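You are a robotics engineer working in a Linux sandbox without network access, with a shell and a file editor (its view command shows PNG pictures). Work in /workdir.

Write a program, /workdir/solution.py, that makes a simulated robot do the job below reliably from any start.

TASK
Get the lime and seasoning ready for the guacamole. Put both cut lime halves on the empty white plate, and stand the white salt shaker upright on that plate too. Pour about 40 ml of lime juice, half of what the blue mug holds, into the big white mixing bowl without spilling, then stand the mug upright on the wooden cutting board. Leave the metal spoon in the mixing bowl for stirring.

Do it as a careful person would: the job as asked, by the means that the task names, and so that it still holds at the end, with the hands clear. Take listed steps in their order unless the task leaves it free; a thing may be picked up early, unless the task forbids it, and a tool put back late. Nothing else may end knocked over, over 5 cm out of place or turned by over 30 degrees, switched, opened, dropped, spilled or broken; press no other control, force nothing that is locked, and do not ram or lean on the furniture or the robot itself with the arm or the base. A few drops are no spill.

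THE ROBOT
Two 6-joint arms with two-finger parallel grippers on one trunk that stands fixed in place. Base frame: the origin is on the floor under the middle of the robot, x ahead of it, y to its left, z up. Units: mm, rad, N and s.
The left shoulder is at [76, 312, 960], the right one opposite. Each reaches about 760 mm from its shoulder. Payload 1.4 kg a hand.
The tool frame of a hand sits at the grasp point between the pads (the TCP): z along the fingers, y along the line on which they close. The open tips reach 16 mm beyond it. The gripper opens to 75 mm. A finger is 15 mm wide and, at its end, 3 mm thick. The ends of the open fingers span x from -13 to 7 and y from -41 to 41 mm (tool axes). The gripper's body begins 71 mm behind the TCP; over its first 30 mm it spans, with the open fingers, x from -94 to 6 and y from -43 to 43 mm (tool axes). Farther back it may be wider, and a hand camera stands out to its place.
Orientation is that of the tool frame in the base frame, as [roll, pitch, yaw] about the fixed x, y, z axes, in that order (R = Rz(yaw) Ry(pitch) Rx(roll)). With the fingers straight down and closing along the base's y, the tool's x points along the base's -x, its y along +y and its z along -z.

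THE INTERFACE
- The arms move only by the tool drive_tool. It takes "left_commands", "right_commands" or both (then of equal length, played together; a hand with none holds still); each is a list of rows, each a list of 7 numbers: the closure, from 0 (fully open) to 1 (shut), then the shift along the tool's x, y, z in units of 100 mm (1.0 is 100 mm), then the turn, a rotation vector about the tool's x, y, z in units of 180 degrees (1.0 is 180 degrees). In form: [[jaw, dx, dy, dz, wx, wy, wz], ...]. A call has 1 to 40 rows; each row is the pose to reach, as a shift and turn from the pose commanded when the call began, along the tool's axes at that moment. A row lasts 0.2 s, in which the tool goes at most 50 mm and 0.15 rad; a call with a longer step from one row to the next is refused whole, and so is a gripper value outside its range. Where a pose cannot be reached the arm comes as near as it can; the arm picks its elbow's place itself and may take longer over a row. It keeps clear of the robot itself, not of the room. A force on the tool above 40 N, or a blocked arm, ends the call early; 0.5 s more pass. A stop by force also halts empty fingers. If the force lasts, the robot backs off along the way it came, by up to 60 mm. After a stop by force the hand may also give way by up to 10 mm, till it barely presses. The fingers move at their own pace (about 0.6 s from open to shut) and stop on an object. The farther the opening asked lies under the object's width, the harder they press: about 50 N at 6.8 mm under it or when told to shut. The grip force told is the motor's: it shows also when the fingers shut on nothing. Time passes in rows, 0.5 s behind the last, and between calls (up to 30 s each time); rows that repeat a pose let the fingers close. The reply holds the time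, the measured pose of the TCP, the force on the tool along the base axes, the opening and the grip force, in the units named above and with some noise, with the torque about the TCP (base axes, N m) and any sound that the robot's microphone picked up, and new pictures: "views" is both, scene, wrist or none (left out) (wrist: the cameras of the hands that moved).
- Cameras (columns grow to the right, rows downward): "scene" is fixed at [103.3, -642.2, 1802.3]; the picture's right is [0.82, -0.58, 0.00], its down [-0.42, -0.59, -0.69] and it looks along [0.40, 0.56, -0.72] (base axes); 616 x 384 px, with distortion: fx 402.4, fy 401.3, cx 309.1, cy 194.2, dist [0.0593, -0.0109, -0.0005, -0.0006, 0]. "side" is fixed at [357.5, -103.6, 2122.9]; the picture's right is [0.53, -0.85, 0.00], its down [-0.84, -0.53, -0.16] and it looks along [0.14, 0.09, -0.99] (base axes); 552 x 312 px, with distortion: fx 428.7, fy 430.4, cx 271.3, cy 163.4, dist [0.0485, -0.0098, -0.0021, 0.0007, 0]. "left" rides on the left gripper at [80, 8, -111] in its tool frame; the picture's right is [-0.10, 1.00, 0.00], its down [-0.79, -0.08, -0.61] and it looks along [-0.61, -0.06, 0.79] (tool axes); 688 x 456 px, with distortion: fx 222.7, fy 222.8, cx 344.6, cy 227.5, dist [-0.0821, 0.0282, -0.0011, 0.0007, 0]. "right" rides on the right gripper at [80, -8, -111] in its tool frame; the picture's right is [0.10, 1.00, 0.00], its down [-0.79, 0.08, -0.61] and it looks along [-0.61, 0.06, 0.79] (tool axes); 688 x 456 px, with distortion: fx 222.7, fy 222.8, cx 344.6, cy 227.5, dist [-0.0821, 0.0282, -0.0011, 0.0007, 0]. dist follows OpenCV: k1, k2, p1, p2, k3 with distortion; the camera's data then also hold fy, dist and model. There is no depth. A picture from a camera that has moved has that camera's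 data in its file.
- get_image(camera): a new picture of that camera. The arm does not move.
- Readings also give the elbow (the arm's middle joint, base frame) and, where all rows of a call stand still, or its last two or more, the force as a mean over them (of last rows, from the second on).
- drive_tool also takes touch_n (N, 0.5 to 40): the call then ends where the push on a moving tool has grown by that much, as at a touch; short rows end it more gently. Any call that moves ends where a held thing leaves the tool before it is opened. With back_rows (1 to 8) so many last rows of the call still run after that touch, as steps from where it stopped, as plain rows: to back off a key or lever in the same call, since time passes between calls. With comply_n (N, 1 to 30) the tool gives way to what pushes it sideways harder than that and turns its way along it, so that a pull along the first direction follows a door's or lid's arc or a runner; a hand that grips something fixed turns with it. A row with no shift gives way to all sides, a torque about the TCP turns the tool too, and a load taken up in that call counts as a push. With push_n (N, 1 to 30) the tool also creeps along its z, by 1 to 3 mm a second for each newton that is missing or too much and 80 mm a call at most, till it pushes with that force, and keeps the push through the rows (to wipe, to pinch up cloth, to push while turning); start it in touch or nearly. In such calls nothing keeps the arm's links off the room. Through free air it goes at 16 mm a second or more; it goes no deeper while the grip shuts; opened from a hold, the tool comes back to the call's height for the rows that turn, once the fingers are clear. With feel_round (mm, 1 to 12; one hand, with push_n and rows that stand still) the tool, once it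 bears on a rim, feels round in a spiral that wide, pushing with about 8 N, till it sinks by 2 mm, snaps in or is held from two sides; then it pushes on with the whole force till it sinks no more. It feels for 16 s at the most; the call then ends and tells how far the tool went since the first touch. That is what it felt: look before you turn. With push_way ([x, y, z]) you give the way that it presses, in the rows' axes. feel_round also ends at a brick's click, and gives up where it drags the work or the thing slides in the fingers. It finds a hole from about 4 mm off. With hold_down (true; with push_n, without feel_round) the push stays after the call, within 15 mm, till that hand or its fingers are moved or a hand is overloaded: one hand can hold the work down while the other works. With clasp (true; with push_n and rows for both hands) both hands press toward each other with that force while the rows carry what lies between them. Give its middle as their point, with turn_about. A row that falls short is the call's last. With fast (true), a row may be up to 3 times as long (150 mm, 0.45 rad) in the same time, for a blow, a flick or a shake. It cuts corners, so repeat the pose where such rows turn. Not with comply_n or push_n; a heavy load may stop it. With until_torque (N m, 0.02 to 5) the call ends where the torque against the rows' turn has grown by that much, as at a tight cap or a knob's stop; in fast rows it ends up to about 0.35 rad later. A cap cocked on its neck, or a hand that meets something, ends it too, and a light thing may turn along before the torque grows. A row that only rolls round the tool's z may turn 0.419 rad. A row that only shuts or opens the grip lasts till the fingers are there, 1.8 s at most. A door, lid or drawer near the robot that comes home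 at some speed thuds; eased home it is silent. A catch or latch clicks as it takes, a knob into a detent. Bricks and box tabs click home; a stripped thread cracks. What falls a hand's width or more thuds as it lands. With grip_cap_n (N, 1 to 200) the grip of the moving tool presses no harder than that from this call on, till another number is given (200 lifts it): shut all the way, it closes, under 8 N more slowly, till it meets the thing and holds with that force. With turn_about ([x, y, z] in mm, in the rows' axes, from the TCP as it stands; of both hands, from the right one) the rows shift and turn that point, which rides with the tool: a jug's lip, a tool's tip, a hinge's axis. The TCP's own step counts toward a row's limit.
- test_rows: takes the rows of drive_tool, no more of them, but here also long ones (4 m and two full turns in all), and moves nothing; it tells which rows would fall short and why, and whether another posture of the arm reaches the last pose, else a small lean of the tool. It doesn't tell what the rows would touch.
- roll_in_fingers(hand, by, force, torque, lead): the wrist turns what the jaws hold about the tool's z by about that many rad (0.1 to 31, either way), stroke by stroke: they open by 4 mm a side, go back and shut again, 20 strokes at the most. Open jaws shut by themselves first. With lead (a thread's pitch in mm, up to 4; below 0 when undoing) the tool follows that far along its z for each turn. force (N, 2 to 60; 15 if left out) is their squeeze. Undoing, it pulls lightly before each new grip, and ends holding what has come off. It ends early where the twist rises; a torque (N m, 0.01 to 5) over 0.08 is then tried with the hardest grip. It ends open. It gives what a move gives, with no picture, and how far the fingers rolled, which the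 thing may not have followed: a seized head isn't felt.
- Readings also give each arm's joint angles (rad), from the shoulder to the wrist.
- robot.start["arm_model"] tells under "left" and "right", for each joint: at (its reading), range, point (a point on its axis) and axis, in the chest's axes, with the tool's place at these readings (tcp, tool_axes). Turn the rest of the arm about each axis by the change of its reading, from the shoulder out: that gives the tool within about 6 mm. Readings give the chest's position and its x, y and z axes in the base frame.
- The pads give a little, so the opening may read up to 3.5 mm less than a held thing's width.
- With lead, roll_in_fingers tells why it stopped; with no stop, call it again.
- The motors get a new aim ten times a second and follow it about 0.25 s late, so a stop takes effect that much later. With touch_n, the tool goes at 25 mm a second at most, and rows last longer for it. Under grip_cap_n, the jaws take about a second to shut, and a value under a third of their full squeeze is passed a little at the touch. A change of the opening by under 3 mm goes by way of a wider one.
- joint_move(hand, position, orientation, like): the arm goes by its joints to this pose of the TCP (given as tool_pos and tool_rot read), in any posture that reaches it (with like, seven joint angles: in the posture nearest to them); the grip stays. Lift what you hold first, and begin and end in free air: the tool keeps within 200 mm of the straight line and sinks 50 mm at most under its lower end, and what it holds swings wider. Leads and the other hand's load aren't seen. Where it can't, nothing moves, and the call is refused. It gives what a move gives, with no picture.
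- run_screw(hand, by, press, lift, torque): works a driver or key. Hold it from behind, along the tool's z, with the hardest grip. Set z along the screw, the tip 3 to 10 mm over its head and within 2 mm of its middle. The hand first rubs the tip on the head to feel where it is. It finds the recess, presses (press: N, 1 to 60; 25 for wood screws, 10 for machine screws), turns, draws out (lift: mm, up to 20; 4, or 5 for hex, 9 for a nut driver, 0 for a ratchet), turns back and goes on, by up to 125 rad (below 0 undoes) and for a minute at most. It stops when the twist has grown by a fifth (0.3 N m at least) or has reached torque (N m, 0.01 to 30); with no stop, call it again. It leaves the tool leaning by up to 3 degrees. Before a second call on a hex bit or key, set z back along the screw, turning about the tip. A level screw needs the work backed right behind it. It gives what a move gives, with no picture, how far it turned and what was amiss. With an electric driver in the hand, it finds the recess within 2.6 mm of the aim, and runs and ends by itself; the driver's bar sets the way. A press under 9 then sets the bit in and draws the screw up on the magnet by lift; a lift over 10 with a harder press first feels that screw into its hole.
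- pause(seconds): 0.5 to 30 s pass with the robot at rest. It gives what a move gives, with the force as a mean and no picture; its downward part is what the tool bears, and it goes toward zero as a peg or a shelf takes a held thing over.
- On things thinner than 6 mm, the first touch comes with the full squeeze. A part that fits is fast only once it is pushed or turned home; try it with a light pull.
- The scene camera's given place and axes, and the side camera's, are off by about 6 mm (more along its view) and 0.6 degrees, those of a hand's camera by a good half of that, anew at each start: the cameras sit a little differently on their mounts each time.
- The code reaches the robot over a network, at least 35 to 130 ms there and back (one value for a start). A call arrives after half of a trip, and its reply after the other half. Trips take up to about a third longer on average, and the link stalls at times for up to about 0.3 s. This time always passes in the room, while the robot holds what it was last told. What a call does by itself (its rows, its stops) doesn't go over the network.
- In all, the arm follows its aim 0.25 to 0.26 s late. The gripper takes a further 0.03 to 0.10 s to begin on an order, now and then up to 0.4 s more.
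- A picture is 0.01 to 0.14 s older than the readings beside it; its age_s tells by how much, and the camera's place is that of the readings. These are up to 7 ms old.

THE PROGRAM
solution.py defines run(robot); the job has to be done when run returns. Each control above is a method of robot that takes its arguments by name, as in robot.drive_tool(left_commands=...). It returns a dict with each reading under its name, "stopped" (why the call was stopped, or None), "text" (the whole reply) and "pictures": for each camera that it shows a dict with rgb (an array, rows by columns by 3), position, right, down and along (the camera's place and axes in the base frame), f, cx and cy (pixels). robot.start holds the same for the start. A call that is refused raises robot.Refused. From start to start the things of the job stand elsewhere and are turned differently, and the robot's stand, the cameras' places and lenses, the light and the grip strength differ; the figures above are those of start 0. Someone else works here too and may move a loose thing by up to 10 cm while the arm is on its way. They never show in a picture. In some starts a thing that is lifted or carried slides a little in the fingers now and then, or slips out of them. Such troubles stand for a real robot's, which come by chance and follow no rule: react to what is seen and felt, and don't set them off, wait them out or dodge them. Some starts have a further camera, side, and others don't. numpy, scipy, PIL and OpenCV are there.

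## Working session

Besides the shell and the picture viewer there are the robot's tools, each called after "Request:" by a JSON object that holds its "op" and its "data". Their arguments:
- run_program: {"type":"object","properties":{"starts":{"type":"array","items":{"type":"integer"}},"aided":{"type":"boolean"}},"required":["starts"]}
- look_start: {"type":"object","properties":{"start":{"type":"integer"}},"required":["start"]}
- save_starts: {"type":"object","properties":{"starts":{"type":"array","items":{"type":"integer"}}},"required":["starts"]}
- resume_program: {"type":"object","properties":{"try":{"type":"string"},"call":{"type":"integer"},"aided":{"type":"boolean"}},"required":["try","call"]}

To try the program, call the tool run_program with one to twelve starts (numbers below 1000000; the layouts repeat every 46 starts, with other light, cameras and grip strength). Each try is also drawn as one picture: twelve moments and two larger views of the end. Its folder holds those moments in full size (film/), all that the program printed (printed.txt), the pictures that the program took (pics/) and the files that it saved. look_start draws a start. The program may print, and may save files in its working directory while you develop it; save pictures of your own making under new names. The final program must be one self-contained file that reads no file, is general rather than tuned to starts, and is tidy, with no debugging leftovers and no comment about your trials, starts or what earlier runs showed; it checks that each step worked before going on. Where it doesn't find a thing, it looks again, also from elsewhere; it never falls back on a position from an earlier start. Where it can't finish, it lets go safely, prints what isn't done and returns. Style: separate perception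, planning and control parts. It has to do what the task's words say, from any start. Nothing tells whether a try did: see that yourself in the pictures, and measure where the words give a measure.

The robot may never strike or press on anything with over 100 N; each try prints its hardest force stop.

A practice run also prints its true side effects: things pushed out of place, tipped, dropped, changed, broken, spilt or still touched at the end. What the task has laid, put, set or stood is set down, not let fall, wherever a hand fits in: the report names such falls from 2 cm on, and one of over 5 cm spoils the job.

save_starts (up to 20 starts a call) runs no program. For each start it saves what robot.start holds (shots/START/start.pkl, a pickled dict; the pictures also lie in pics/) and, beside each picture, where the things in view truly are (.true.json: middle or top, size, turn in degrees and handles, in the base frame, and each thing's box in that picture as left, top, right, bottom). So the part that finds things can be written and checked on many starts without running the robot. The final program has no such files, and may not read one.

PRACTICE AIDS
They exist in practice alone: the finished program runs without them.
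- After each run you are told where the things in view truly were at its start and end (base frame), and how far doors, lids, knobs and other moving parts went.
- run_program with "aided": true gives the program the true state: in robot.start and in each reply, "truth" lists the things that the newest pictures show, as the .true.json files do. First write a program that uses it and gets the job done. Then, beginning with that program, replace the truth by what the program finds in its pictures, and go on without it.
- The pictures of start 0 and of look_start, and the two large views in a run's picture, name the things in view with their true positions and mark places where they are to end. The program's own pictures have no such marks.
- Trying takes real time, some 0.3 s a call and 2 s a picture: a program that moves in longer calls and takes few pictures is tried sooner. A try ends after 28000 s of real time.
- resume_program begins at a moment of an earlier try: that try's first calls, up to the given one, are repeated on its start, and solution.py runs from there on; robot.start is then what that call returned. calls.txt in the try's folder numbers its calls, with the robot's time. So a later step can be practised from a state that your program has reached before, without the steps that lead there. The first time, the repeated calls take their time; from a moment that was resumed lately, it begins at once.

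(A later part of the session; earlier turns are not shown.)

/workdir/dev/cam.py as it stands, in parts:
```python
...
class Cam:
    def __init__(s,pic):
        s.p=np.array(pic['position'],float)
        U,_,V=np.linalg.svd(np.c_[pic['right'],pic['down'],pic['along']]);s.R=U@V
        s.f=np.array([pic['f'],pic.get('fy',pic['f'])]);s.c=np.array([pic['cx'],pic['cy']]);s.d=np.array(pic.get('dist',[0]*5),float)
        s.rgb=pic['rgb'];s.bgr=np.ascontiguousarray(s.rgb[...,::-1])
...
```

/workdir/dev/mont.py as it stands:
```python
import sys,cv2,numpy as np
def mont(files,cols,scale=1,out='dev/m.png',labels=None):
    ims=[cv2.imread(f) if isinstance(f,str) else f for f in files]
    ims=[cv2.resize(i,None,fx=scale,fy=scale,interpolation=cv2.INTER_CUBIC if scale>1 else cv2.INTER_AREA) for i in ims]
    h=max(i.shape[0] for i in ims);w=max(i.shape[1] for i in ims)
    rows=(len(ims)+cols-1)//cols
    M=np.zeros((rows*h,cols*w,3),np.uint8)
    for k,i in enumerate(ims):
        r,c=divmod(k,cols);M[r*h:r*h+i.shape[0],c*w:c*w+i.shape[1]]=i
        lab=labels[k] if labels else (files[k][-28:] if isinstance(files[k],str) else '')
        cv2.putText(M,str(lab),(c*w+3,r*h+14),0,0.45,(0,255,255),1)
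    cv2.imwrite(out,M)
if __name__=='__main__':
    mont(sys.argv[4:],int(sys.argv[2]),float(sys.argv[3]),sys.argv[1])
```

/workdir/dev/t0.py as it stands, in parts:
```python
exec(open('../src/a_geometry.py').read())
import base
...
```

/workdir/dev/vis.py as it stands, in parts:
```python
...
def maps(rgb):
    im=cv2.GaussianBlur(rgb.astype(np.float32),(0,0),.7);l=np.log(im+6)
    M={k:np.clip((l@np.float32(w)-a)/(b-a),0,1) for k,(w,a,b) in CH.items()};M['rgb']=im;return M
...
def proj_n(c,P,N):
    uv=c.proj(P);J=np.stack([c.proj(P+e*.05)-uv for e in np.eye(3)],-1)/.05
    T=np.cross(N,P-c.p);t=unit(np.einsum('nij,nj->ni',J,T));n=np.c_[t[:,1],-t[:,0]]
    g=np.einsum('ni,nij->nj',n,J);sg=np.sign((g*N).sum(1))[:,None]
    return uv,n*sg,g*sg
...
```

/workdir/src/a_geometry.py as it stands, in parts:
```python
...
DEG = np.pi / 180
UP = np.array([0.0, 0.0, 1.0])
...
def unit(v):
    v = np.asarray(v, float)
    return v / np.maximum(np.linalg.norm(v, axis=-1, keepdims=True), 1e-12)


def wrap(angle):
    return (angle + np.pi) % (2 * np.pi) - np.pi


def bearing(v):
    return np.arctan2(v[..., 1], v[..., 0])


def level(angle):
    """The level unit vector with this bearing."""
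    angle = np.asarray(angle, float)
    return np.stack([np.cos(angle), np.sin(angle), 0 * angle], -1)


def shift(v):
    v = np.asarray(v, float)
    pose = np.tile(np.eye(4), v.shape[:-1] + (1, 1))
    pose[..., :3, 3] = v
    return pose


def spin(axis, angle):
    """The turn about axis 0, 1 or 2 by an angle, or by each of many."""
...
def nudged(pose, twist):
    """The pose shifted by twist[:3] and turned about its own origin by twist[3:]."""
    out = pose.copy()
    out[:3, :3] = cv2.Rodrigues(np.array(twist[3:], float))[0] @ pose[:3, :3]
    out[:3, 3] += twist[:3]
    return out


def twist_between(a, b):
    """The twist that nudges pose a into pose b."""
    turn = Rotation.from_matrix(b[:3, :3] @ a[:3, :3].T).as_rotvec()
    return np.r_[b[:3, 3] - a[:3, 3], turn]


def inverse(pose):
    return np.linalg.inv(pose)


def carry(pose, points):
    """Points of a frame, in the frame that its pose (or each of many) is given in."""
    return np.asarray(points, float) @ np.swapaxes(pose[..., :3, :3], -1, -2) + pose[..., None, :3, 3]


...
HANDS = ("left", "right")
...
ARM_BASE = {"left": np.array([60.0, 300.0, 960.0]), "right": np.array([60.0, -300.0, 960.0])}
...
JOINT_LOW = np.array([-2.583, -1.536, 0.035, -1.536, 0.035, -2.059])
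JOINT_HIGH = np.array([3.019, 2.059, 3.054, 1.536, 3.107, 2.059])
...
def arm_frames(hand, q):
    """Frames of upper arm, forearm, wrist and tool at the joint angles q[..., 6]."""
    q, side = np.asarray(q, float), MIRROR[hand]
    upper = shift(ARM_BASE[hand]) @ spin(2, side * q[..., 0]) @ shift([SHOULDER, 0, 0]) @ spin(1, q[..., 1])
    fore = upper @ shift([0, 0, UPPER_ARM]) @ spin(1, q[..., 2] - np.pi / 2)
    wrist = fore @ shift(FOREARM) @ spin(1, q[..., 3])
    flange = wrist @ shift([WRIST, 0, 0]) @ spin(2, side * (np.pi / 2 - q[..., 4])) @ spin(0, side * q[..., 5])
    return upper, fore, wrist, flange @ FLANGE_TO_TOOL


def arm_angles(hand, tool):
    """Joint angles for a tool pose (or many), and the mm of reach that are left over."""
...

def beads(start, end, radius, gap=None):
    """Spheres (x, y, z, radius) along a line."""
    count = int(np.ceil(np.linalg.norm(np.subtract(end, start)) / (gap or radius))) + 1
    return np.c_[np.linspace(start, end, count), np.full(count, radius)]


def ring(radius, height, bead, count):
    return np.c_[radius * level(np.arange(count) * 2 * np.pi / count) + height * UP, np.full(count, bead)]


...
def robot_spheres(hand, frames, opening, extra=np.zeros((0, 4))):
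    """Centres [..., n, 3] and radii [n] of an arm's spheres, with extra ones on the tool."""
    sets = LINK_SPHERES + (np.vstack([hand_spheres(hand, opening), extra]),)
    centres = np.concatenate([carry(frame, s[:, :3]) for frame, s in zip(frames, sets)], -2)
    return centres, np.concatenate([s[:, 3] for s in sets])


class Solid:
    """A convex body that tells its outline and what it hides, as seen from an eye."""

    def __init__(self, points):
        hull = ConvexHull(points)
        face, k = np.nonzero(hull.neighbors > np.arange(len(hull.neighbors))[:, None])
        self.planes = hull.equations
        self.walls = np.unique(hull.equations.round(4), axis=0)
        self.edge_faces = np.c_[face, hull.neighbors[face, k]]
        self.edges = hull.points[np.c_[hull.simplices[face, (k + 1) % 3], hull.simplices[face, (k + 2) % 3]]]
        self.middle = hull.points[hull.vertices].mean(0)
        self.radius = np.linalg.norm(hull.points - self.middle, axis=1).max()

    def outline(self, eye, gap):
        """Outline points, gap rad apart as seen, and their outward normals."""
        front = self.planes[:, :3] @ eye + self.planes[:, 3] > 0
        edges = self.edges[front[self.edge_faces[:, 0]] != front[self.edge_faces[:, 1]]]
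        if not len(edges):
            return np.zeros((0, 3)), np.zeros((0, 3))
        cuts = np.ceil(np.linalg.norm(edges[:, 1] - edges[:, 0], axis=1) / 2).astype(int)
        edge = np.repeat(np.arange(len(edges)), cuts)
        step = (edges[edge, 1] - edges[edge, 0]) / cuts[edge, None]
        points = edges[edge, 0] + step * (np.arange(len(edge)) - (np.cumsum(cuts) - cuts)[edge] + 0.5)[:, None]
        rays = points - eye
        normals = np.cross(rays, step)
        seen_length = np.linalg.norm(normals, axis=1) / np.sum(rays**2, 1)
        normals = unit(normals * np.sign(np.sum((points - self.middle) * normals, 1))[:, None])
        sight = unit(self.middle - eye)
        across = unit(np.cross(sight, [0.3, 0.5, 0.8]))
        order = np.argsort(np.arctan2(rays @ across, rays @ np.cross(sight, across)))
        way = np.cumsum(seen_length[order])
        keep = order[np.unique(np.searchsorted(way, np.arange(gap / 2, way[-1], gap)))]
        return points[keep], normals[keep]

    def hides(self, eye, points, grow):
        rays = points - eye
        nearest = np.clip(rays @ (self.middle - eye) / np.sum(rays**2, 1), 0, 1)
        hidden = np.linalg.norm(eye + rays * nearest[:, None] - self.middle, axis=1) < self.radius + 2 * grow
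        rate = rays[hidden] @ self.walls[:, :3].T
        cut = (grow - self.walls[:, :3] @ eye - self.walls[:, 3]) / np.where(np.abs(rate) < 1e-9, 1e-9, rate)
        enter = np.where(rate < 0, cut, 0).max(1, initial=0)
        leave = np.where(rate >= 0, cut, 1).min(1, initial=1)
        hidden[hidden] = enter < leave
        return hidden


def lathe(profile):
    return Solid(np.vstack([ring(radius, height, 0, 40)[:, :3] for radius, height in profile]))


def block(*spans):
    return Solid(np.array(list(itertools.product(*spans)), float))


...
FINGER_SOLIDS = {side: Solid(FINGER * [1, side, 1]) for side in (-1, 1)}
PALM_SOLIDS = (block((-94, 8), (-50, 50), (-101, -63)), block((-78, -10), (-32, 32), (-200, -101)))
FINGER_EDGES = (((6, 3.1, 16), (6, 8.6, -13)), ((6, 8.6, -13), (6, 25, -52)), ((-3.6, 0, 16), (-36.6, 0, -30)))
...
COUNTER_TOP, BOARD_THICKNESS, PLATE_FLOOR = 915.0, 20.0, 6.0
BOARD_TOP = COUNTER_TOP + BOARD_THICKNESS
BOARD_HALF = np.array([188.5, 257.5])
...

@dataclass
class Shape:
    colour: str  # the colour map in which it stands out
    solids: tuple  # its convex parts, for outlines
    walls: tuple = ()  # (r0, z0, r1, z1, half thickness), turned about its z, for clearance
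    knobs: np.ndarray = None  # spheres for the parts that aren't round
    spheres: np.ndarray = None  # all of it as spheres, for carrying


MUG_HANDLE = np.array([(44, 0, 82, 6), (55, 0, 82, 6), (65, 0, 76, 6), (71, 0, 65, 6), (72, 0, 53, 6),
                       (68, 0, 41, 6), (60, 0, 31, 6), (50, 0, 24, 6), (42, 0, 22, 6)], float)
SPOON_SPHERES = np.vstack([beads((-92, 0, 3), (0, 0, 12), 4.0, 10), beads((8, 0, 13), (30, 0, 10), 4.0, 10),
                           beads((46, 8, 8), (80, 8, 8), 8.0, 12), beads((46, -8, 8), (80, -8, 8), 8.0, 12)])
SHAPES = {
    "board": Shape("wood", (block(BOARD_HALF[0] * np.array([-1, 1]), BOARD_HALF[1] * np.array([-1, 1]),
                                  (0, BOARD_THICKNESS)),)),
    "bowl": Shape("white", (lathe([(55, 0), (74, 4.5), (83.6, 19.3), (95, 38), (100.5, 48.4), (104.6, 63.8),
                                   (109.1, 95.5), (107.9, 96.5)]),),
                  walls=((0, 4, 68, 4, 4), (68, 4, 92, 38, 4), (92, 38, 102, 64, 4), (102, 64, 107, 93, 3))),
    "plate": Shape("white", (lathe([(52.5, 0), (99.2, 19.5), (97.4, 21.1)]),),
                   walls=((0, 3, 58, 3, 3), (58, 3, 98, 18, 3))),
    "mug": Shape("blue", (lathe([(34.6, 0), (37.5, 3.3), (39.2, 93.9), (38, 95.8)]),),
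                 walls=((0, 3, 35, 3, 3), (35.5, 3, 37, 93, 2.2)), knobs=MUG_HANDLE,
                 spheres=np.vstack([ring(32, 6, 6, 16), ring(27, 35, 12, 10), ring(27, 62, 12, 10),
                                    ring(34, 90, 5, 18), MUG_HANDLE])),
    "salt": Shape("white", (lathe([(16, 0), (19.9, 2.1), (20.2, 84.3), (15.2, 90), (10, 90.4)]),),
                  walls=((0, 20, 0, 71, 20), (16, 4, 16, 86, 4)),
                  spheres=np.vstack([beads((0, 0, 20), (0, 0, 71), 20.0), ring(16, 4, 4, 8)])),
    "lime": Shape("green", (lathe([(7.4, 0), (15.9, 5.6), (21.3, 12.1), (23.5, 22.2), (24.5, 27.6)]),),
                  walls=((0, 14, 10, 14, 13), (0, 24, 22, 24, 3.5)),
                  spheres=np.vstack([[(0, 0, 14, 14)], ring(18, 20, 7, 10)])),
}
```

```bash
cd /workdir; python3 - <<'E'
import re
s=open('src/a_geometry.py').read()
# Solid: outline only (occlusion is handled by a depth picture)
a=s.index('    def hides(self');b=s.index('def lathe(')
s=s[:a].rstrip()+'\n\n\n'+s[b:]
s=s.replace('"""A convex body that tells its outline and what it hides, as seen from an eye."""','"""A convex body that tells its outline as seen from an eye."""')
s=s.replace("        self.walls = np.unique(hull.equations.round(4), axis=0)\n","")
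s=s.replace("        self.radius = np.linalg.norm(hull.points - self.middle, axis=1).max()\n","        self.corners = hull.points[hull.vertices]\n")
s=s.replace('"""Outline points, gap rad apart as seen, and their outward normals."""','"""Outline points in their order, gap rad apart as seen, and their outward normals."""')
s=s.replace("keep = order[np.unique(np.searchsorted(way, np.arange(gap / 2, way[-1], gap)))]","keep = order[np.unique(np.searchsorted(way, np.arange(min(gap, way[-1]) / 2, way[-1], gap)))]")
a=s.index('@dataclass\nclass Shape')
s=s[:a]+'''@dataclass
class Shape:
    colour: str  # the colour map in which it stands out
    solids: tuple  # its convex parts, for outlines; the first one is the easiest to find
    walls: tuple = ()  # (r0, z0, r1, z1, half thickness), turned about its z, for clearance
    knobs: np.ndarray = None  # spheres for the parts that aren't round
    spheres: np.ndarray = None  # all of it as spheres, for carrying
    round: bool = True  # whether it looks the same from all sides


def slab(side_view, half_width):
    """A flat part, given by (x, z) points, that is as wide as given at each of them."""
    halves = np.broadcast_to(half_width, len(side_view))
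    return Solid(np.array([(x, s * w, z) for (x, z), w in zip(side_view, halves) for s in (-1, 1)], float))


MUG_HANDLE = np.array([(44, 0, 80, 6), (55, 0, 80, 6), (65, 0, 74, 6), (71, 0, 64, 6), (72, 0, 53, 6),
                       (68, 0, 41, 6), (60, 0, 31, 6), (50, 0, 25, 6), (42, 0, 24, 6)], float)
MUG_EAR = slab([(34, 86), (52, 86), (66, 80), (75, 67), (77, 54), (73, 40), (63, 27), (48, 19), (34, 18)], 4.0)
SPOON_END = -157.0
SPOON_HEAD = Solid(np.vstack([ring(1, 0, 0, 24)[:, :3] * [rx, ry, 0] + z * UP
                              for rx, ry, z in ((8, 5, 0), (22, 14, 5), (31, 19.5, 12))]))
SPOON_STEM = slab([(SPOON_END, 0.5), (SPOON_END, 3), (-145, 1.5), (-145, 4), (-120, 4), (-120, 6.5),
                   (-45, 14), (-45, 17)], [2.5, 2.5, 5.5, 5.5, 5.7, 5.7, 2.7, 2.7])
SPOON_SPHERES = np.vstack([beads((-154, 0, 3), (-45, 0, 15), 3.0, 8), [(-35, 0, 13, 3), (0, 0, 8, 8)],
                           beads((-18, 9, 10), (20, 9, 10), 6.0, 10), beads((-18, -9, 10), (20, -9, 10), 6.0, 10),
                           [(25, 0, 10, 5)]])
SHAPES = {
    "board": Shape("wood", (block(BOARD_HALF[0] * np.array([-1, 1]), BOARD_HALF[1] * np.array([-1, 1]),
                                  (0, BOARD_THICKNESS)),), round=False),
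    "bowl": Shape("white", (lathe([(55, 0), (74, 4.5), (83.6, 19.3), (95, 38), (100.5, 48.4), (104.6, 63.8),
                                   (109.1, 95.5), (107.9, 96.5)]),),
                  walls=((0, 3, 68, 3, 3), (68, 4, 92, 38, 4), (92, 38, 102, 64, 4), (102, 64, 107, 93, 3))),
    "plate": Shape("white", (lathe([(52.5, 0), (99.2, 19.5), (97.4, 21.1)]),),
                   walls=((0, 3, 58, 3, 3), (58, 3, 98, 18, 3))),
    "mug": Shape("blue", (lathe([(34.6, 0), (37.5, 3.3), (39.2, 93.9), (38, 95.8)]), MUG_EAR),
                 walls=((0, 3, 35, 3, 3), (35.5, 3, 37, 93, 2.2)), knobs=MUG_HANDLE, round=False,
                 spheres=np.vstack([ring(32, 6, 6, 16), ring(27, 35, 12, 10), ring(27, 62, 12, 10),
                                    ring(34, 90, 5, 18), MUG_HANDLE])),
    "salt": Shape("white", (lathe([(16, 0), (19.9, 2.1), (20.2, 84.3), (15.2, 90), (10, 90.4)]),),
                  walls=((0, 20, 0, 71, 20), (16, 4, 16, 86, 4)),
                  spheres=np.vstack([beads((0, 0, 20), (0, 0, 71), 20.0), ring(16, 4, 4, 8)])),
    "lime": Shape("green", (lathe([(7.4, 0), (15.9, 5.6), (21.3, 12.1), (23.5, 22.2), (24.5, 27.6)]),),
                  walls=((0, 14, 10, 14, 13), (0, 24, 22, 24, 3.5)),
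                  spheres=np.vstack([[(0, 0, 14, 14)], ring(18, 20, 7, 10)])),
    "spoon": Shape("metal", (SPOON_HEAD, SPOON_STEM), knobs=SPOON_SPHERES, spheres=SPOON_SPHERES, round=False),
}
LIMES = ("first lime", "second lime")


def kind_of(name):
    return name.split()[-1]


def shape_of(name):
    return SHAPES[kind_of(name)]
'''
s=s.replace('"""Frames of upper arm','"""Frames of upper arm')
open('src/a_geometry.py','w').write(s)
E
cat > src/b_perception.py <<'E'


# ======================================================================================
# PERCEPTION: outlines of the shapes are matched to colour edges; one Kalman filter holds
# the things' poses together with the errors of the arms and of the cameras
# ======================================================================================

# Weights of log red, green and blue, and the values that count as "not" and "quite" that colour.
COLOURS = {"wood": ((1, -1, 0), 0.1, 0.45), "white": ((-1, 0, 1), -0.75, -0.15), "blue": ((-1, 0, 1), -0.7, 0.3),
           "green": ((-2, 3, -1), 0.1, 0.8), "metal": ((-1, 1, 0), -0.5, -0.05), "dark": ((-2, -0.5, 1.5), -7, -3)}
ARM_SPREAD = np.r_[np.array([0.5, 0.8, 0.8, 4, 2, 1.5]) * DEG, 10, 6, 6, np.array([0.4, 0.6, 0.3]) * DEG]
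PLAY_SPREAD = np.r_[1.2, 1.2, 1.2, np.full(3, 0.3 * DEG)]
MOUNT_SPREAD = np.r_[2.3, 2.3, 4.5, np.full(3, 0.3 * DEG)]
FIXED_SPREAD = np.r_[6, 6, 12, np.full(3, 0.6 * DEG)]


def sample(image, pixels):
    """The image's values at pixels [rows, columns, 2]."""
    pixels = np.float32(pixels)
    parts = [cv2.remap(image, pixels[i:i + 30000], None, cv2.INTER_LINEAR, borderMode=cv2.BORDER_REPLICATE)
             for i in range(0, len(pixels), 30000)]
    return np.concatenate(parts)


def camera_pose(picture):
    left, _, right = np.linalg.svd(np.c_[picture["right"], picture["down"], picture["along"]])
    pose = shift(picture["position"])
    pose[:3, :3] = left @ right
    return pose


class View:
    """One picture: its lens, its colour maps, and what is known to stand in front of what."""

    def __init__(self, name, picture):
        self.name = name
        self.given = camera_pose(picture)
        self.pose = self.given
        self.focal = np.array([picture["f"], picture.get("fy", picture["f"])])
        self.centre = np.array([picture["cx"], picture["cy"]])
        self.distortion = np.array(picture.get("dist", np.zeros(5)), float)
        self.rgb = cv2.GaussianBlur(np.float32(picture["rgb"]), (0, 0), 0.7)
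        self.size = np.array(self.rgb.shape[1::-1])
        logs = np.log(self.rgb + 6)
        self.maps = {colour: np.clip((logs @ np.float32(weights) - low) / (high - low), 0, 1)
                     for colour, (weights, low, high) in COLOURS.items()}
        self.depth = self.paint = None

    @property
    def eye(self):
        return self.pose[:3, 3]

    def project(self, points):
        """Pixels of points; those beside or behind the camera fall outside the picture."""
        local = (points - self.eye) @ self.pose[:3, :3]
        ahead = np.maximum(local[..., 2], np.hypot(local[..., 0], local[..., 1]) / 2.4 + 1e-9)
        x, y = local[..., 0] / ahead, local[..., 1] / ahead
        k1, k2, p1, p2, k3 = self.distortion
        r = x * x + y * y
        gain = 1 + r * (k1 + r * (k2 + r * k3))
        bent = [x * gain + 2 * p1 * x * y + p2 * (r + 2 * x * x), y * gain + p1 * (r + 2 * y * y) + 2 * p2 * x * y]
        return np.stack(bent, -1) * self.focal + self.centre

    def trace(self, points, normals):
        """Pixels of points, and the pixels that they move for each mm along their normals."""
        pixels = self.project(points)
        return pixels, (self.project(points + 0.1 * normals) - pixels) * 10

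    def outline(self, solid, pose, gap):
        """The outline of a solid at a pose, in the base frame, with points gap pixels apart."""
        points, normals = solid.outline(carry(inverse(pose), [self.eye])[0], gap / self.focal[0])
        return carry(pose, points), normals @ pose[:3, :3].T

    def cover(self, solids, spheres):
        """Draw (solid, pose, colour) and the arms' spheres into a depth picture."""
        drawn = [(np.linalg.norm(carry(pose, [solid.middle]) - self.eye) * (colour != "dark") + 1e4 * flat,
                  self.project(self.outline(solid, pose, 5)[0]), list(COLOURS).index(colour))
                 for solid, pose, colour, flat in solids]
        for centre, radius in spheres:
            distance = np.linalg.norm(centre - self.eye)
            across = unit(np.cross(centre - self.eye, [0.3, 0.5, 0.8]))
            rim = ring(radius + 6, 0, 0, 10)[:, :2] @ [across, np.cross(unit(centre - self.eye), across)]
            if (centre - self.eye) @ self.pose[:3, 2] > 0:
                drawn.append((distance, self.project(centre + rim), list(COLOURS).index("dark")))
        self.depth = np.full(self.rgb.shape[:2], 1e5, np.float32)
        self.paint = np.full(self.rgb.shape[:2], 255, np.uint8)
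        for distance, polygon, paint in sorted(drawn, key=lambda item: -item[0]):
            if len(polygon) > 2:
                polygon = [np.rint(polygon).astype(np.int32)]
                cv2.fillPoly(self.depth, polygon, float(distance))
                cv2.fillPoly(self.paint, polygon, paint)
        self.depth = cv2.erode(self.depth, np.ones((5, 5), np.uint8))

    def cells(self, pixels):
        index = np.clip(np.rint(pixels), 0, self.size - 1).astype(int)
        return index[..., 1], index[..., 0]

    def shows(self, pixels, distance):
        """Whether these pixels are in the picture with nothing known nearer than the distance."""
        inside = np.all((pixels > 4) & (pixels < self.size - 5), -1)
        return inside & (self.depth[self.cells(pixels)] > distance - 1)

    def shows_edge(self, pixels, steps, distance, colour):
        """As shows, and with another colour behind the edge."""
        behind = self.paint[self.cells(pixels + 3 * unit(steps))]
        return self.shows(pixels, distance) & (behind != list(COLOURS).index(colour))

    def contrast(self, colour, pixels, steps, inward, outward):
        """How much more of the colour lies so many mm inside these edge points than outside."""
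        scale = np.maximum(np.linalg.norm(steps, axis=-1, keepdims=True), 1e-6)
        inner = sample(self.maps[colour], pixels - steps * np.maximum(inward, 1.0 / scale))
        outer = sample(self.maps[colour], pixels + steps * np.maximum(outward, 2.0 / scale))
        return np.clip(inner - outer, -0.2, 0.4)

    def find_edges(self, colour, pixels, ways, windows):
        """Pixels along each way to the edge where the colour ends, and the size of that step."""
        far = int(np.ceil(windows.max()))
        offsets = np.arange(-far, far + 1.0)
        line = sample(self.maps[colour], pixels[:, None] + np.arange(-far - 3, far + 4.0)[:, None] * ways[:, None])
        steps = cv2.filter2D(line, -1, np.float32([[1, 1, 1, 0, -1, -1, -1]]) / 3)[:, 3:-3]
        merit = np.minimum(steps, 0.5 + 0.1 * steps) * np.exp(-0.5 * (offsets / windows[:, None]) ** 2)
        best = np.where(np.abs(offsets) <= windows[:, None], merit, -1).argmax(1)
        fine = np.arange(-2.5, 2.6, 0.5)
        line = sample(self.rgb, pixels[:, None] + (offsets[best, None] + fine)[..., None] * ways[:, None])
        slope = np.linalg.norm(line[:, 2:] - line[:, :-2], axis=2)
        slope = np.maximum(slope - 0.7 * slope.max(1, keepdims=True), 0) + 1e-9
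        return offsets[best] + slope @ fine[1:-1] / slope.sum(1), steps[np.arange(len(best)), best]


@dataclass
class Marks:
    """Outline points of one thing in one picture."""
    name: str
    colour: str
    points: np.ndarray
    normals: np.ndarray
    share: float  # the part of the whole outline that they are
    motion: np.ndarray  # how each moves, relative to the camera, with the filter's state


def motion_of(points, pose, slope):
    """How points of a body move with the state, given how its pose does."""
    return slope[None, :3] + np.cross(slope[3:].T[None], (points - pose[:3, 3])[:, None]).swapaxes(1, 2)


class World:
    """What is known about the things, the arms and the cameras."""

    def __init__(self):
        self.slots, self.mean, self.cov = {}, np.zeros(0), np.zeros((0, 0))
        self.anchors, self.holders = {}, {}
        self.read, self.opening, self.mounts = {}, {}, {}
        self.random = np.random.default_rng(0)
        for hand in HANDS:
            self.reset(hand + " arm", ARM_SPREAD)
            self.reset(hand + " play", PLAY_SPREAD)
            self.reset(hand, MOUNT_SPREAD)
        for camera in ("scene", "side"):
            self.reset(camera, FIXED_SPREAD)

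    # ---- the state

    def reset(self, name, spread):
        if name not in self.slots:
            self.slots[name] = np.arange(len(spread)) + len(self.mean)
            self.mean, self.cov = np.pad(self.mean, (0, len(spread))), np.pad(self.cov, (0, len(spread)))
        slot = self.slots[name]
        self.mean[slot] = self.cov[slot] = self.cov[:, slot] = 0
        self.loosen(name, spread)

    def loosen(self, name, spread):
        slot = self.slots[name]
        self.cov[slot, slot] += np.square(spread)

    def note_arm(self, hand, pose, opening):
        """New readings; the play of the joints is forgotten with the way gone."""
        if hand in self.read:
            moved = twist_between(self.read[hand], pose)
            kept = np.exp(-(np.linalg.norm(moved[:3]) + 200 * np.linalg.norm(moved[3:])) / 300)
            slot = self.slots[hand + " play"]
            self.mean[slot] *= kept
            self.cov[slot] *= kept
            self.cov[:, slot] *= kept
            self.loosen(hand + " play", PLAY_SPREAD * np.sqrt(1 - kept**2))
        self.read[hand], self.opening[hand] = pose, opening

    def put(self, name, pose, spread=8.0, tilt=0.0):
        """The thing rests about here."""
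        turn = 0.0 if shape_of(name).round else min(spread, 8.0) * DEG
        self.anchors[name], self.holders[name] = pose, None
        self.reset(name, [spread, spread, 0.3 + 30 * tilt, tilt, tilt, turn])

    def put_in_hand(self, name, hand, pose_in_hand, spread=3.0, turn=4 * DEG):
        self.anchors[name], self.holders[name] = pose_in_hand, hand
        self.reset(name, [spread, spread, spread, turn, turn, turn])

    def forget(self, name):
        self.anchors.pop(name, None)
        self.holders.pop(name, None)

    def load_of(self, hand):
        return next((name for name, holder in self.holders.items() if holder == hand), None)

    # ---- poses that follow from the state

    def arm(self, hand, state=None):
        state = self.mean if state is None else state
        return Arm(hand, state[self.slots[hand + " arm"]], state[self.slots[hand + " play"]])

    def tool(self, hand, state=None):
        return self.arm(hand, state).true_pose(self.read[hand])

    def angles(self, hand):
        return self.arm(hand).true_angles(self.read[hand])

    def in_hand(self, name, state=None):
        return nudged(self.anchors[name], (self.mean if state is None else state)[self.slots[name]])

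    def pose(self, name, state=None):
        hand = self.holders[name]
        return self.tool(hand, state) @ self.in_hand(name, state) if hand else self.in_hand(name, state)

    def place(self, name):
        return self.pose(name)[:3, 3]

    def camera(self, view, state=None):
        error = nudged(np.eye(4), (self.mean if state is None else state)[self.slots[view.name]])
        if view.name in HANDS:
            return self.tool(view.name, state) @ self.mounts[view.name] @ error
        return view.given @ error

    def slope(self, pose_of, slots, hand):
        """The twist of a pose for each unit of the state."""
        slope, here = np.zeros((6, len(self.mean))), pose_of(self.mean)
        slots = slots + ([hand + " arm", hand + " play"] if hand in HANDS else [])
        for i in np.concatenate([self.slots[name] for name in slots]):
            state = self.mean.copy()
            state[i] += 1e-4
            slope[:, i] = twist_between(here, pose_of(state)) / 1e-4
        return slope

    def on_board(self, places, inset=0.0):
        local = carry(inverse(self.pose("board")), np.reshape(places, (-1, 3)))
        return np.all(np.abs(local[:, :2]) < BOARD_HALF - inset, 1).reshape(np.shape(places)[:-1])

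    def grounded(self, places):
        """These places at the height of whatever would carry a thing there."""
        places = np.array(places, float)
        places[..., 2] = np.where(self.on_board(places), BOARD_TOP, COUNTER_TOP)
        for name, radius in (("plate", 90), ("bowl", 90)):
            if name in self.anchors:
                inside = np.linalg.norm((places - self.place(name))[..., :2], axis=-1) < radius
                places[..., 2] = np.where(inside, self.place(name)[2] + PLATE_FLOOR, places[..., 2])
        return places

    # ---- pictures

    def prepare(self, view, without=None):
        """Set the picture's camera pose and what hides what in it."""
        view.pose = self.camera(view)
        solids = [(solid, self.pose(name), shape_of(name).colour, name == "plate")
                  for name in self.anchors if name not in ("board", without) for solid in shape_of(name).solids]
        spheres = []
        for hand in HANDS:
            tool = self.tool(hand)
            solids += [(solid, tool, "dark", False) for solid in PALM_SOLIDS if hand == view.name]
            solids += [(solid, tool @ shift([0, side * self.opening[hand] / 2, 0]), "dark", False)
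                       for side, solid in FINGER_SOLIDS.items() if hand == view.name]
            if hand != view.name:
                spheres += zip(*robot_spheres(hand, self.arm(hand).frames(self.angles(hand)), self.opening[hand]))
        view.cover(solids, spheres)

    def thing_marks(self, view, slopes):
        marks = []
        for name in self.anchors:
            shape, pose = shape_of(name), self.pose(name)
            parts, count = [], 1e-9
            for solid in shape.solids:
                points, normals = view.outline(solid, pose, 8 if name == "board" else 3)
                distance = np.linalg.norm(carry(pose, [solid.middle]) - view.eye)
                distance += {"board": 2e4, "plate": 1e4}.get(name, 0)
                keep = view.shows_edge(*view.trace(points, normals), distance, shape.colour)
                parts.append(np.c_[points, normals][keep])
                count += len(points)
            parts = np.vstack(parts)
            if len(parts) >= 5:
                points, normals = np.hsplit(parts[::1 + len(parts) // 100], 2)
                motion = motion_of(points, pose, slopes[name]) - motion_of(points, view.pose, slopes["camera"])
                marks.append(Marks(name, shape.colour, points, normals, len(parts) / count, motion))
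        return marks

    def finger_marks(self, view, slopes):
        tool, points, normals = self.tool(view.name), [], []
        for side, (k, (start, end)) in itertools.product((-1, 1), enumerate(FINGER_EDGES)):
            line = carry(tool, (beads(start, end, 3.0)[1:, :3] + [0, self.opening[view.name] / 2, 0]) * [1, side, 1])
            normal = unit(np.cross(line - view.eye, line[-1] - line[0]))
            points.append(line)
            normals.append(normal * np.sign(normal @ tool[:3, 1] * side * (1 if k < 2 else -1))[:, None])
        points, normals = np.vstack(points), np.vstack(normals)
        motion = motion_of(points, tool, slopes["tool"]) - motion_of(points, view.pose, slopes["camera"])
        return [Marks("fingers", "dark", points, normals, 1.0, motion)]

    def rough_fit(self, view, marks):
        """Try many states that the filter deems possible; go to the one that fits best."""
        values, vectors = np.linalg.eigh(self.cov)
        root = vectors * np.sqrt(np.maximum(values, 0))
        thinned = [(m, slice(None, None, 1 + len(m.points) // 30)) for m in marks]
        traces = [view.trace(m.points[k], m.normals[k]) for m, k in thinned]
        doubt = np.vstack([np.einsum("ni,nij->nj", m.normals[k], m.motion[k]) @ root
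                           * np.linalg.norm(steps, axis=1)[:, None] for (m, k), (_, steps) in zip(thinned, traces)])
        _, sizes, ways = np.linalg.svd(doubt / np.sqrt(len(doubt)), full_matrices=False)
        if sizes[0] < 2.0:
            return
        ways, best = ways[:6] @ root.T, np.zeros(len(sizes[:6]))
        for width, count in ((1.2, 2500), (0.4, 800), (0.15, 400)):
            blur = np.clip(width * sizes[0] / 4, 2.0, 7.0)
            scatter = np.minimum(1.2, width * sizes[0] / np.maximum(sizes[:6], 1e-6))
            tries = best + np.r_[[0 * best], self.random.normal(size=(count, len(best))) * scatter]
            merit = -0.15 * np.sum(tries**2, 1)
            for (m, k), (_, steps) in zip(thinned, traces):
                pixels = view.project(m.points[k] + np.einsum("nij,sj->sni", m.motion[k] @ ways.T, tries))
                merit += view.contrast(m.colour, pixels, unit(steps), blur, blur).sum(1)
            best = tries[merit.argmax()]
        self.mean = self.mean + best @ ways

    def fine_fit(self, view, marks_of, slopes, prior):
        """Pull the outlines onto the edges; tell for each thing how much shows and how well it fits."""
        fits, cov = {}, self.cov
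        for turn, (pixel_window, window) in enumerate(((9, 6), (7, 4), (5, 3), (3, 2), (3, 2))):
            if turn % 2 == 0:
                self.prepare(view)
            view.pose = self.camera(view)
            rows, misses, scales, widths, weights = [], [], [], [], []
            for m in marks_of(view, slopes):
                pixels, steps = view.trace(m.points, m.normals)
                scale = np.linalg.norm(steps, axis=1)
                width = np.clip(window * scale, pixel_window, 2.5 * pixel_window)
                miss, step = view.find_edges(m.colour, pixels, unit(steps), width)
                clear = step > 0.1
                fits[m.name] = (m.share, np.mean(clear & (np.abs(miss) < np.maximum(1.5, 1.8 * scale))))
                trusted = turn < 3 or fits[m.name][1] > 0.35
                rows.append(np.einsum("ni,nij->nj", m.normals, m.motion) * scale[:, None])
                misses.append(miss)
                widths.append(width / 3)
                weights.append(trusted * clear * min(1, 30 / len(miss)) / (1.2**2 + (0.8 * scale) ** 2))
            if not rows:
                break
            rows, misses, widths, weights = (np.concatenate(a) for a in (rows, misses, widths, weights))
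            start = self.mean
            for _ in range(4):
                weight = weights / (1 + ((misses - rows @ (self.mean - start)) / widths) ** 2) ** 2
                cov = np.linalg.solve(np.eye(len(prior)) + self.cov @ (rows.T * weight) @ rows, self.cov)
                self.mean = prior + cov @ (rows.T * weight) @ (misses + rows @ (start - prior))
        self.cov = (cov + cov.T) / 2
        self.prepare(view)
        return fits

    def absorb(self, view):
        """Update all that is known by a picture that was taken with the arms where they are."""
        slopes = {name: self.slope(lambda state: self.pose(name, state), [name], self.holders[name])
                  for name in self.anchors}
        slopes["camera"] = self.slope(lambda state: self.camera(view, state), [view.name], view.name)
        prior = self.mean
        self.prepare(view)
        marks = self.thing_marks(view, slopes)
        if marks:
            self.rough_fit(view, marks)
        return self.fine_fit(view, self.thing_marks, slopes, prior)

    def calibrate_mount(self, view):
        """Find how a hand's camera sits on its mount from the outline of the open fingers."""
        slopes = {"tool": self.slope(lambda state: self.tool(view.name, state), [], view.name),
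                  "camera": self.slope(lambda state: self.camera(view, state), [view.name], view.name)}
        self.fine_fit(view, self.finger_marks, slopes, self.mean)

    # ---- searching

    def evidence(self, name, solids, poses, views, slack):
        """For each pose, the sum over the views of how well the outline fits, to within slack mm."""
        colour, total = shape_of(name).colour, np.zeros(len(poses))
        for view in views:
            eyes = carry(inverse(poses), [view.eye])[:, 0]
            merit, count = np.zeros(len(poses)), np.full(len(poses), 1e-9)
            groups = np.unique(np.rint(unit(eyes) * 5) @ [1, 11, 121], return_inverse=True)[1]
            for solid, group in itertools.product(solids, range(groups.max() + 1)):
                members = np.flatnonzero(groups == group)
                eye = eyes[members].mean(0)
                size = np.ptp(solid.corners, axis=0)
                points, normals = solid.outline(eye, np.linalg.norm(size) / np.linalg.norm(eye - solid.middle) / 14)
                if len(points) < 3:
                    continue
                turned = normals @ np.swapaxes(poses[members, :3, :3], 1, 2)
                pixels, steps = view.trace(carry(poses[members], points), turned)
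                distance = np.linalg.norm(eyes[members] - solid.middle, axis=1)[:, None]
                seen = view.shows_edge(pixels, steps, distance + 2e4 * (name in ("board", "plate")), colour)
                contrast = view.contrast(colour, pixels, steps, min(slack, size[1] / 4), slack + 1)
                merit[members] += np.sum(seen * (contrast - 0.08), 1) / 0.32
                count[members] += len(points)
            total += merit / count
        return total

    def search(self, name, places, views, step, turns=(0.0,)):
        """The best pose of the thing with its foot near one of these places, and the evidence for it."""
        shape = shape_of(name)
        for view in views:
            self.prepare(view, without=name)
        poses = (shift(places)[:, None] @ spin(2, np.array(turns))).reshape(-1, 4, 4)
        merit = self.evidence(name, shape.solids[:1], poses, views, step * 0.7)
        best = poses[np.argsort(-merit)[:40]]
        if len(shape.solids) > 1:
            best = (best[:, None] @ spin(2, np.arange(-180, 180, 4) * DEG)).reshape(-1, 4, 4)
        merit = self.evidence(name, shape.solids, best, views, step * 0.6)
        return best[merit.argmax()], merit.max()
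E
python3 - <<'E'
s=open('/workdir/src/a_geometry.py').read()
s=s.replace('''def beads(start''','''class Arm:
    """An arm as it truly stands: with its joints' offsets, its base's error and some play."""

    def __init__(self, hand, errors, play):
        self.hand, self.offsets, self.play = hand, errors[:6], play
        self.base = nudged(shift(ARM_BASE[hand]), errors[6:]) @ shift(-ARM_BASE[hand])

    def true_angles(self, read_pose):
        return arm_angles(self.hand, read_pose)[0] + self.offsets

    def true_pose(self, read_pose):
        return self.frames(self.true_angles(read_pose))[3]

    def read_pose(self, angles):
        return arm_frames(self.hand, angles - self.offsets)[3]

    def frames(self, angles):
        *links, tool = (self.base @ frame for frame in arm_frames(self.hand, angles))
        return (*links, nudged(tool, self.play))

    def solve(self, tool):
        """The true angles for tool poses, and the least slack (mm or degrees) to the arm's limits."""
        angles, reach = arm_angles(self.hand, inverse(self.base) @ nudged(tool, -self.play))
        return angles, np.minimum(reach, self.slack(angles))

    def slack(self, angles):
        low, high = JOINT_LOW + np.maximum(self.offsets, 0), JOINT_HIGH + np.minimum(self.offsets, 0)
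        return np.minimum(angles - low, high - angles).min(-1) / DEG


def beads(start''')
s=s.replace('''    out[:3, :3] = cv2.Rodrigues(np.array(twist[3:], float))[0] @ pose[:3, :3]
    out[:3, 3] += twist[:3]''','''    out[..., :3, :3] = cv2.Rodrigues(np.array(twist[3:], float))[0] @ pose[..., :3, :3]
    out[..., :3, 3] += twist[:3]''')
open('/workdir/src/a_geometry.py','w').write(s)
E
```

```text
(no output)
```

```bash
cd /workdir; cat >> src/b_perception.py <<'E'

    def vacant(self, name, places):
        """Those of the places where no other small thing stands."""
        keep = np.ones(len(places), bool)
        for other in self.anchors:
            if other != name and other not in ("board", "plate") and not self.holders[other]:
                apart = np.linalg.norm((places - self.place(other))[:, :2], axis=1)
                keep &= apart > FOOTPRINT[kind_of(other)] + FOOTPRINT[kind_of(name)] - 10
        return places[keep]

    def look_for(self, name, views, near=None, radius=None):
        """Search a thing near a place, or wherever it may stand; tell whether it was found."""
        step = {"board": 14.0, "plate": 8.0, "bowl": 7.0}.get(name, 5.0)
        turns = {"board": np.arange(-30, 31, 5), "spoon": np.arange(0, 180, 45)}.get(name, np.zeros(1)) * DEG
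        if near is not None:
            places = grid(near, (radius, radius), step)
            places = places[np.linalg.norm((places - near)[:, :2], axis=1) < radius]
        elif name == "board":
            places = grid((620, 100), (250, 600), step)
        else:
            places = grid(self.place("board"), BOARD_HALF + ((40, 380) if name == "plate" else 20), step)
        if name in ("board", "plate"):
            places[:, 2] = COUNTER_TOP
            places = places if name == "board" else places[~self.on_board(places, -40)]
        else:
            places = self.vacant(name, self.grounded(places, name))
        pose, merit = self.search(name, places, views, step, turns)
        if merit > FOUND[kind_of(name)]:
            self.put(name, pose, 25.0 if len(views) == 1 else 10.0)
        return merit > FOUND[kind_of(name)]

    def survey(self, views):
        """Find all things that aren't known yet, the big ones first; tell which are still missing."""
        fixed = [view for view in views if view.name not in HANDS]
        for view in fixed:
            if "board" in self.anchors or self.look_for("board", [view]):
                for name in ("bowl", "mug"):
                    if name not in self.anchors:
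                        self.look_for(name, [view])
                self.absorb(view)
        if "board" in self.anchors:
            for view in views[len(fixed):]:
                self.absorb(view)
            for name in THINGS:
                if name not in self.anchors:
                    self.look_for(name, views)
            for view in views:
                self.absorb(view)
        return [name for name in THINGS if name not in self.anchors]
E
python3 - <<'E'
s=open('/workdir/src/b_perception.py').read()
s=s.replace('''FIXED_SPREAD = np.r_[6, 6, 12, np.full(3, 0.6 * DEG)]
''','''FIXED_SPREAD = np.r_[6, 6, 12, np.full(3, 0.6 * DEG)]
# The evidence needed to call a thing found; 1 is a whole, clear outline in one picture.
FOUND = {"board": 0.2, "bowl": 0.3, "plate": 0.2, "mug": 0.3, "salt": 0.35, "lime": 0.4, "spoon": 0.3}
''')
s=s.replace('''def camera_pose(''','''def grid(middle, half, step):
    xs, ys = (np.arange(m - h, m + h + 1, step) for m, h in zip(middle, half))
    return np.stack(np.meshgrid(xs, ys, [0.0]), -1).reshape(-1, 3)


def camera_pose(''')
s=s.replace('''    def grounded(self, places):
        """These places at the height of whatever would carry a thing there."""''','''    def grounded(self, places, thing):
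        """These places at the height of whatever would carry the thing there."""''')
s=s.replace('''        for name, radius in (("plate", 90), ("bowl", 90)):
            if name in self.anchors:
                inside = np.linalg.norm((places - self.place(name))[..., :2], axis=-1) < radius''','''        for name in ("plate", "bowl"):
            if name in self.anchors and name != thing:
                inside = np.linalg.norm((places - self.place(name))[..., :2], axis=-1) < 90''')
open('/workdir/src/b_perception.py','w').write(s)
s=open('/workdir/src/a_geometry.py').read()
s=s.replace('''LIMES = ("first lime", "second lime")
''','''FOOTPRINT = {"bowl": 75.0, "mug": 39.0, "salt": 20.0, "lime": 24.0, "spoon": 15.0}
LIMES = ("first lime", "second lime")
THINGS = ("board", "bowl", "mug", "plate", *LIMES, "salt", "spoon")
''')
open('/workdir/src/a_geometry.py','w').write(s)
E
cat > dev/build.sh <<'E'
#!/bin/bash
# build.sh [dev files appended]
cd /workdir; cat src/*.py "$@" > solution.py
E
chmod +x dev/build.sh
cat > dev/lib.py <<'E'
import glob,pickle,json,time,sys
for f in sorted(glob.glob('/workdir/src/*.py')):exec(compile(open(f).read(),f,'exec'))
sys.path.insert(0,'/workdir/dev')
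from mont import mont
np.set_printoptions(precision=1,suppress=True,linewidth=200)
def start(s): return pickle.load(open(f'/workdir/shots/{s}/start.pkl','rb'))
def rpose(r,h):
    p=shift(r[h+'_tool_pos']);p[:3,:3]=Rotation.from_euler('xyz',r[h+'_tool_rot']).as_matrix();return p
def true_things(L):
    K={'cutting board':'board','mixing bowl':'bowl','side plate':'plate','salt shaker':'salt','mug':'mug','lime half':'lime','spoon':'spoon'};T={}
    L=sorted({(t['name'],tuple(t['centre'])):t for t in L if 'centre' in t and t['name'] in K}.items())
    for _,t in L:
        k=K[t['name']];yaw=float(t['yaw'])*DEG;p=np.r_[np.array(t['centre'][:2],float),t['foot_top_z'][0]]
        if k=='lime':k=LIMES[LIMES[0] in T]
        if k=='mug':p=p-19*level(yaw)
        if k=='spoon':p=p+63*level(yaw)
        if k=='board':yaw=1*DEG
        T[k]=shift(p)@spin(2,yaw if k in('mug','spoon','board') else 0)
    if 'board' not in T and 'bowl' in T:T['board']=shift(T['bowl'][:3,3]+[-86,-30,-20])@spin(2,DEG)
    return T
def truth(s): return true_things([t for f in glob.glob(f'/workdir/shots/{s}/pics/*.true.json') for t in json.load(open(f))['things']])
def draw(w,v,k=2):
    im=cv2.resize(np.uint8(np.clip(v.rgb[...,::-1],0,255)),None,fx=k,fy=k,interpolation=cv2.INTER_CUBIC)
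    w.prepare(v);z=np.zeros((6,len(w.mean)))
    for m in w.thing_marks(v,{n:z for n in list(w.anchors)+['camera']}):
        px,st=v.trace(m.points,m.normals);sc=np.linalg.norm(st,axis=1);miss,step=v.find_edges(m.colour,px,unit(st),np.clip(2*sc,3,7))
        for a,o,s,c in zip(px,miss,step,sc):cv2.circle(im,tuple(((a+.5)*k).astype(int)),1,(255,0,255) if s<.1 else (0,255,0) if abs(o)<max(1.5,1.8*c) else (0,0,255),-1)
    return im
E
cat > dev/t1.py <<'E'
exec(open('/workdir/dev/lib.py').read())
cams=sys.argv[1].split(',');S=eval(sys.argv[2])
old=World.search;log={}
def sr(self,name,*a):
    p,m=old(self,name,*a);log[name]=m;return p,m
World.search=sr
for s in S:
    st=start(s);T=truth(s);w=World();t0=time.time();log.clear()
    for h in HANDS:
        w.note_arm(h,rpose(st,h),st[h+'_width']);w.mounts[h]=inverse(w.read[h])@camera_pose(st['pictures'][h])
    V=[View(c,st['pictures'][c]) for c in cams]
    for v in V:
        if v.name in HANDS:w.calibrate_mount(v)
    miss=w.survey(V);o=[]
    off=w.place('bowl')-T['bowl'][:3,3] if 'bowl' in w.anchors else 0*UP
    for n in THINGS:
        if n not in w.anchors:o.append(f"{n[:3]} MISS {log.get(n,0):.2f}");continue
        e=min(np.linalg.norm(w.place(n)-off-T[k][:3,3]) for k in T if kind_of(k)==kind_of(n)) if kind_of(n) in map(kind_of,T) else -1
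        a=wrap(bearing(w.pose(n)[:3,0])-bearing(T[n][:3,0]))/DEG if not shape_of(n).round and n in T else 0
        o.append(f"{n[:3]} {log[n]:.2f} {e:.0f}"+(f"/{a:.0f}" if a else '')+('!!' if e>12 or abs(a)>12 else ''))
    print(s,f"{time.time()-t0:.0f}s",' | '.join(o),flush=True)
    if len(S)==1:mont([draw(w,v) for v in V],2,.7,'/workdir/dev/m.png')
E
rm -f dev/m.png; OMP_NUM_THREADS=1 python3 dev/t1.py scene,side,left,right "[0]"
```

```text
0 12s boa 0.66 1/-0 | bow 0.95 0 | mug 0.58 2/-176!! | pla 1.84 1 | fir 2.00 0 | sec 1.99 0 | sal 2.19 0 | spo 1.89 1/-1
```

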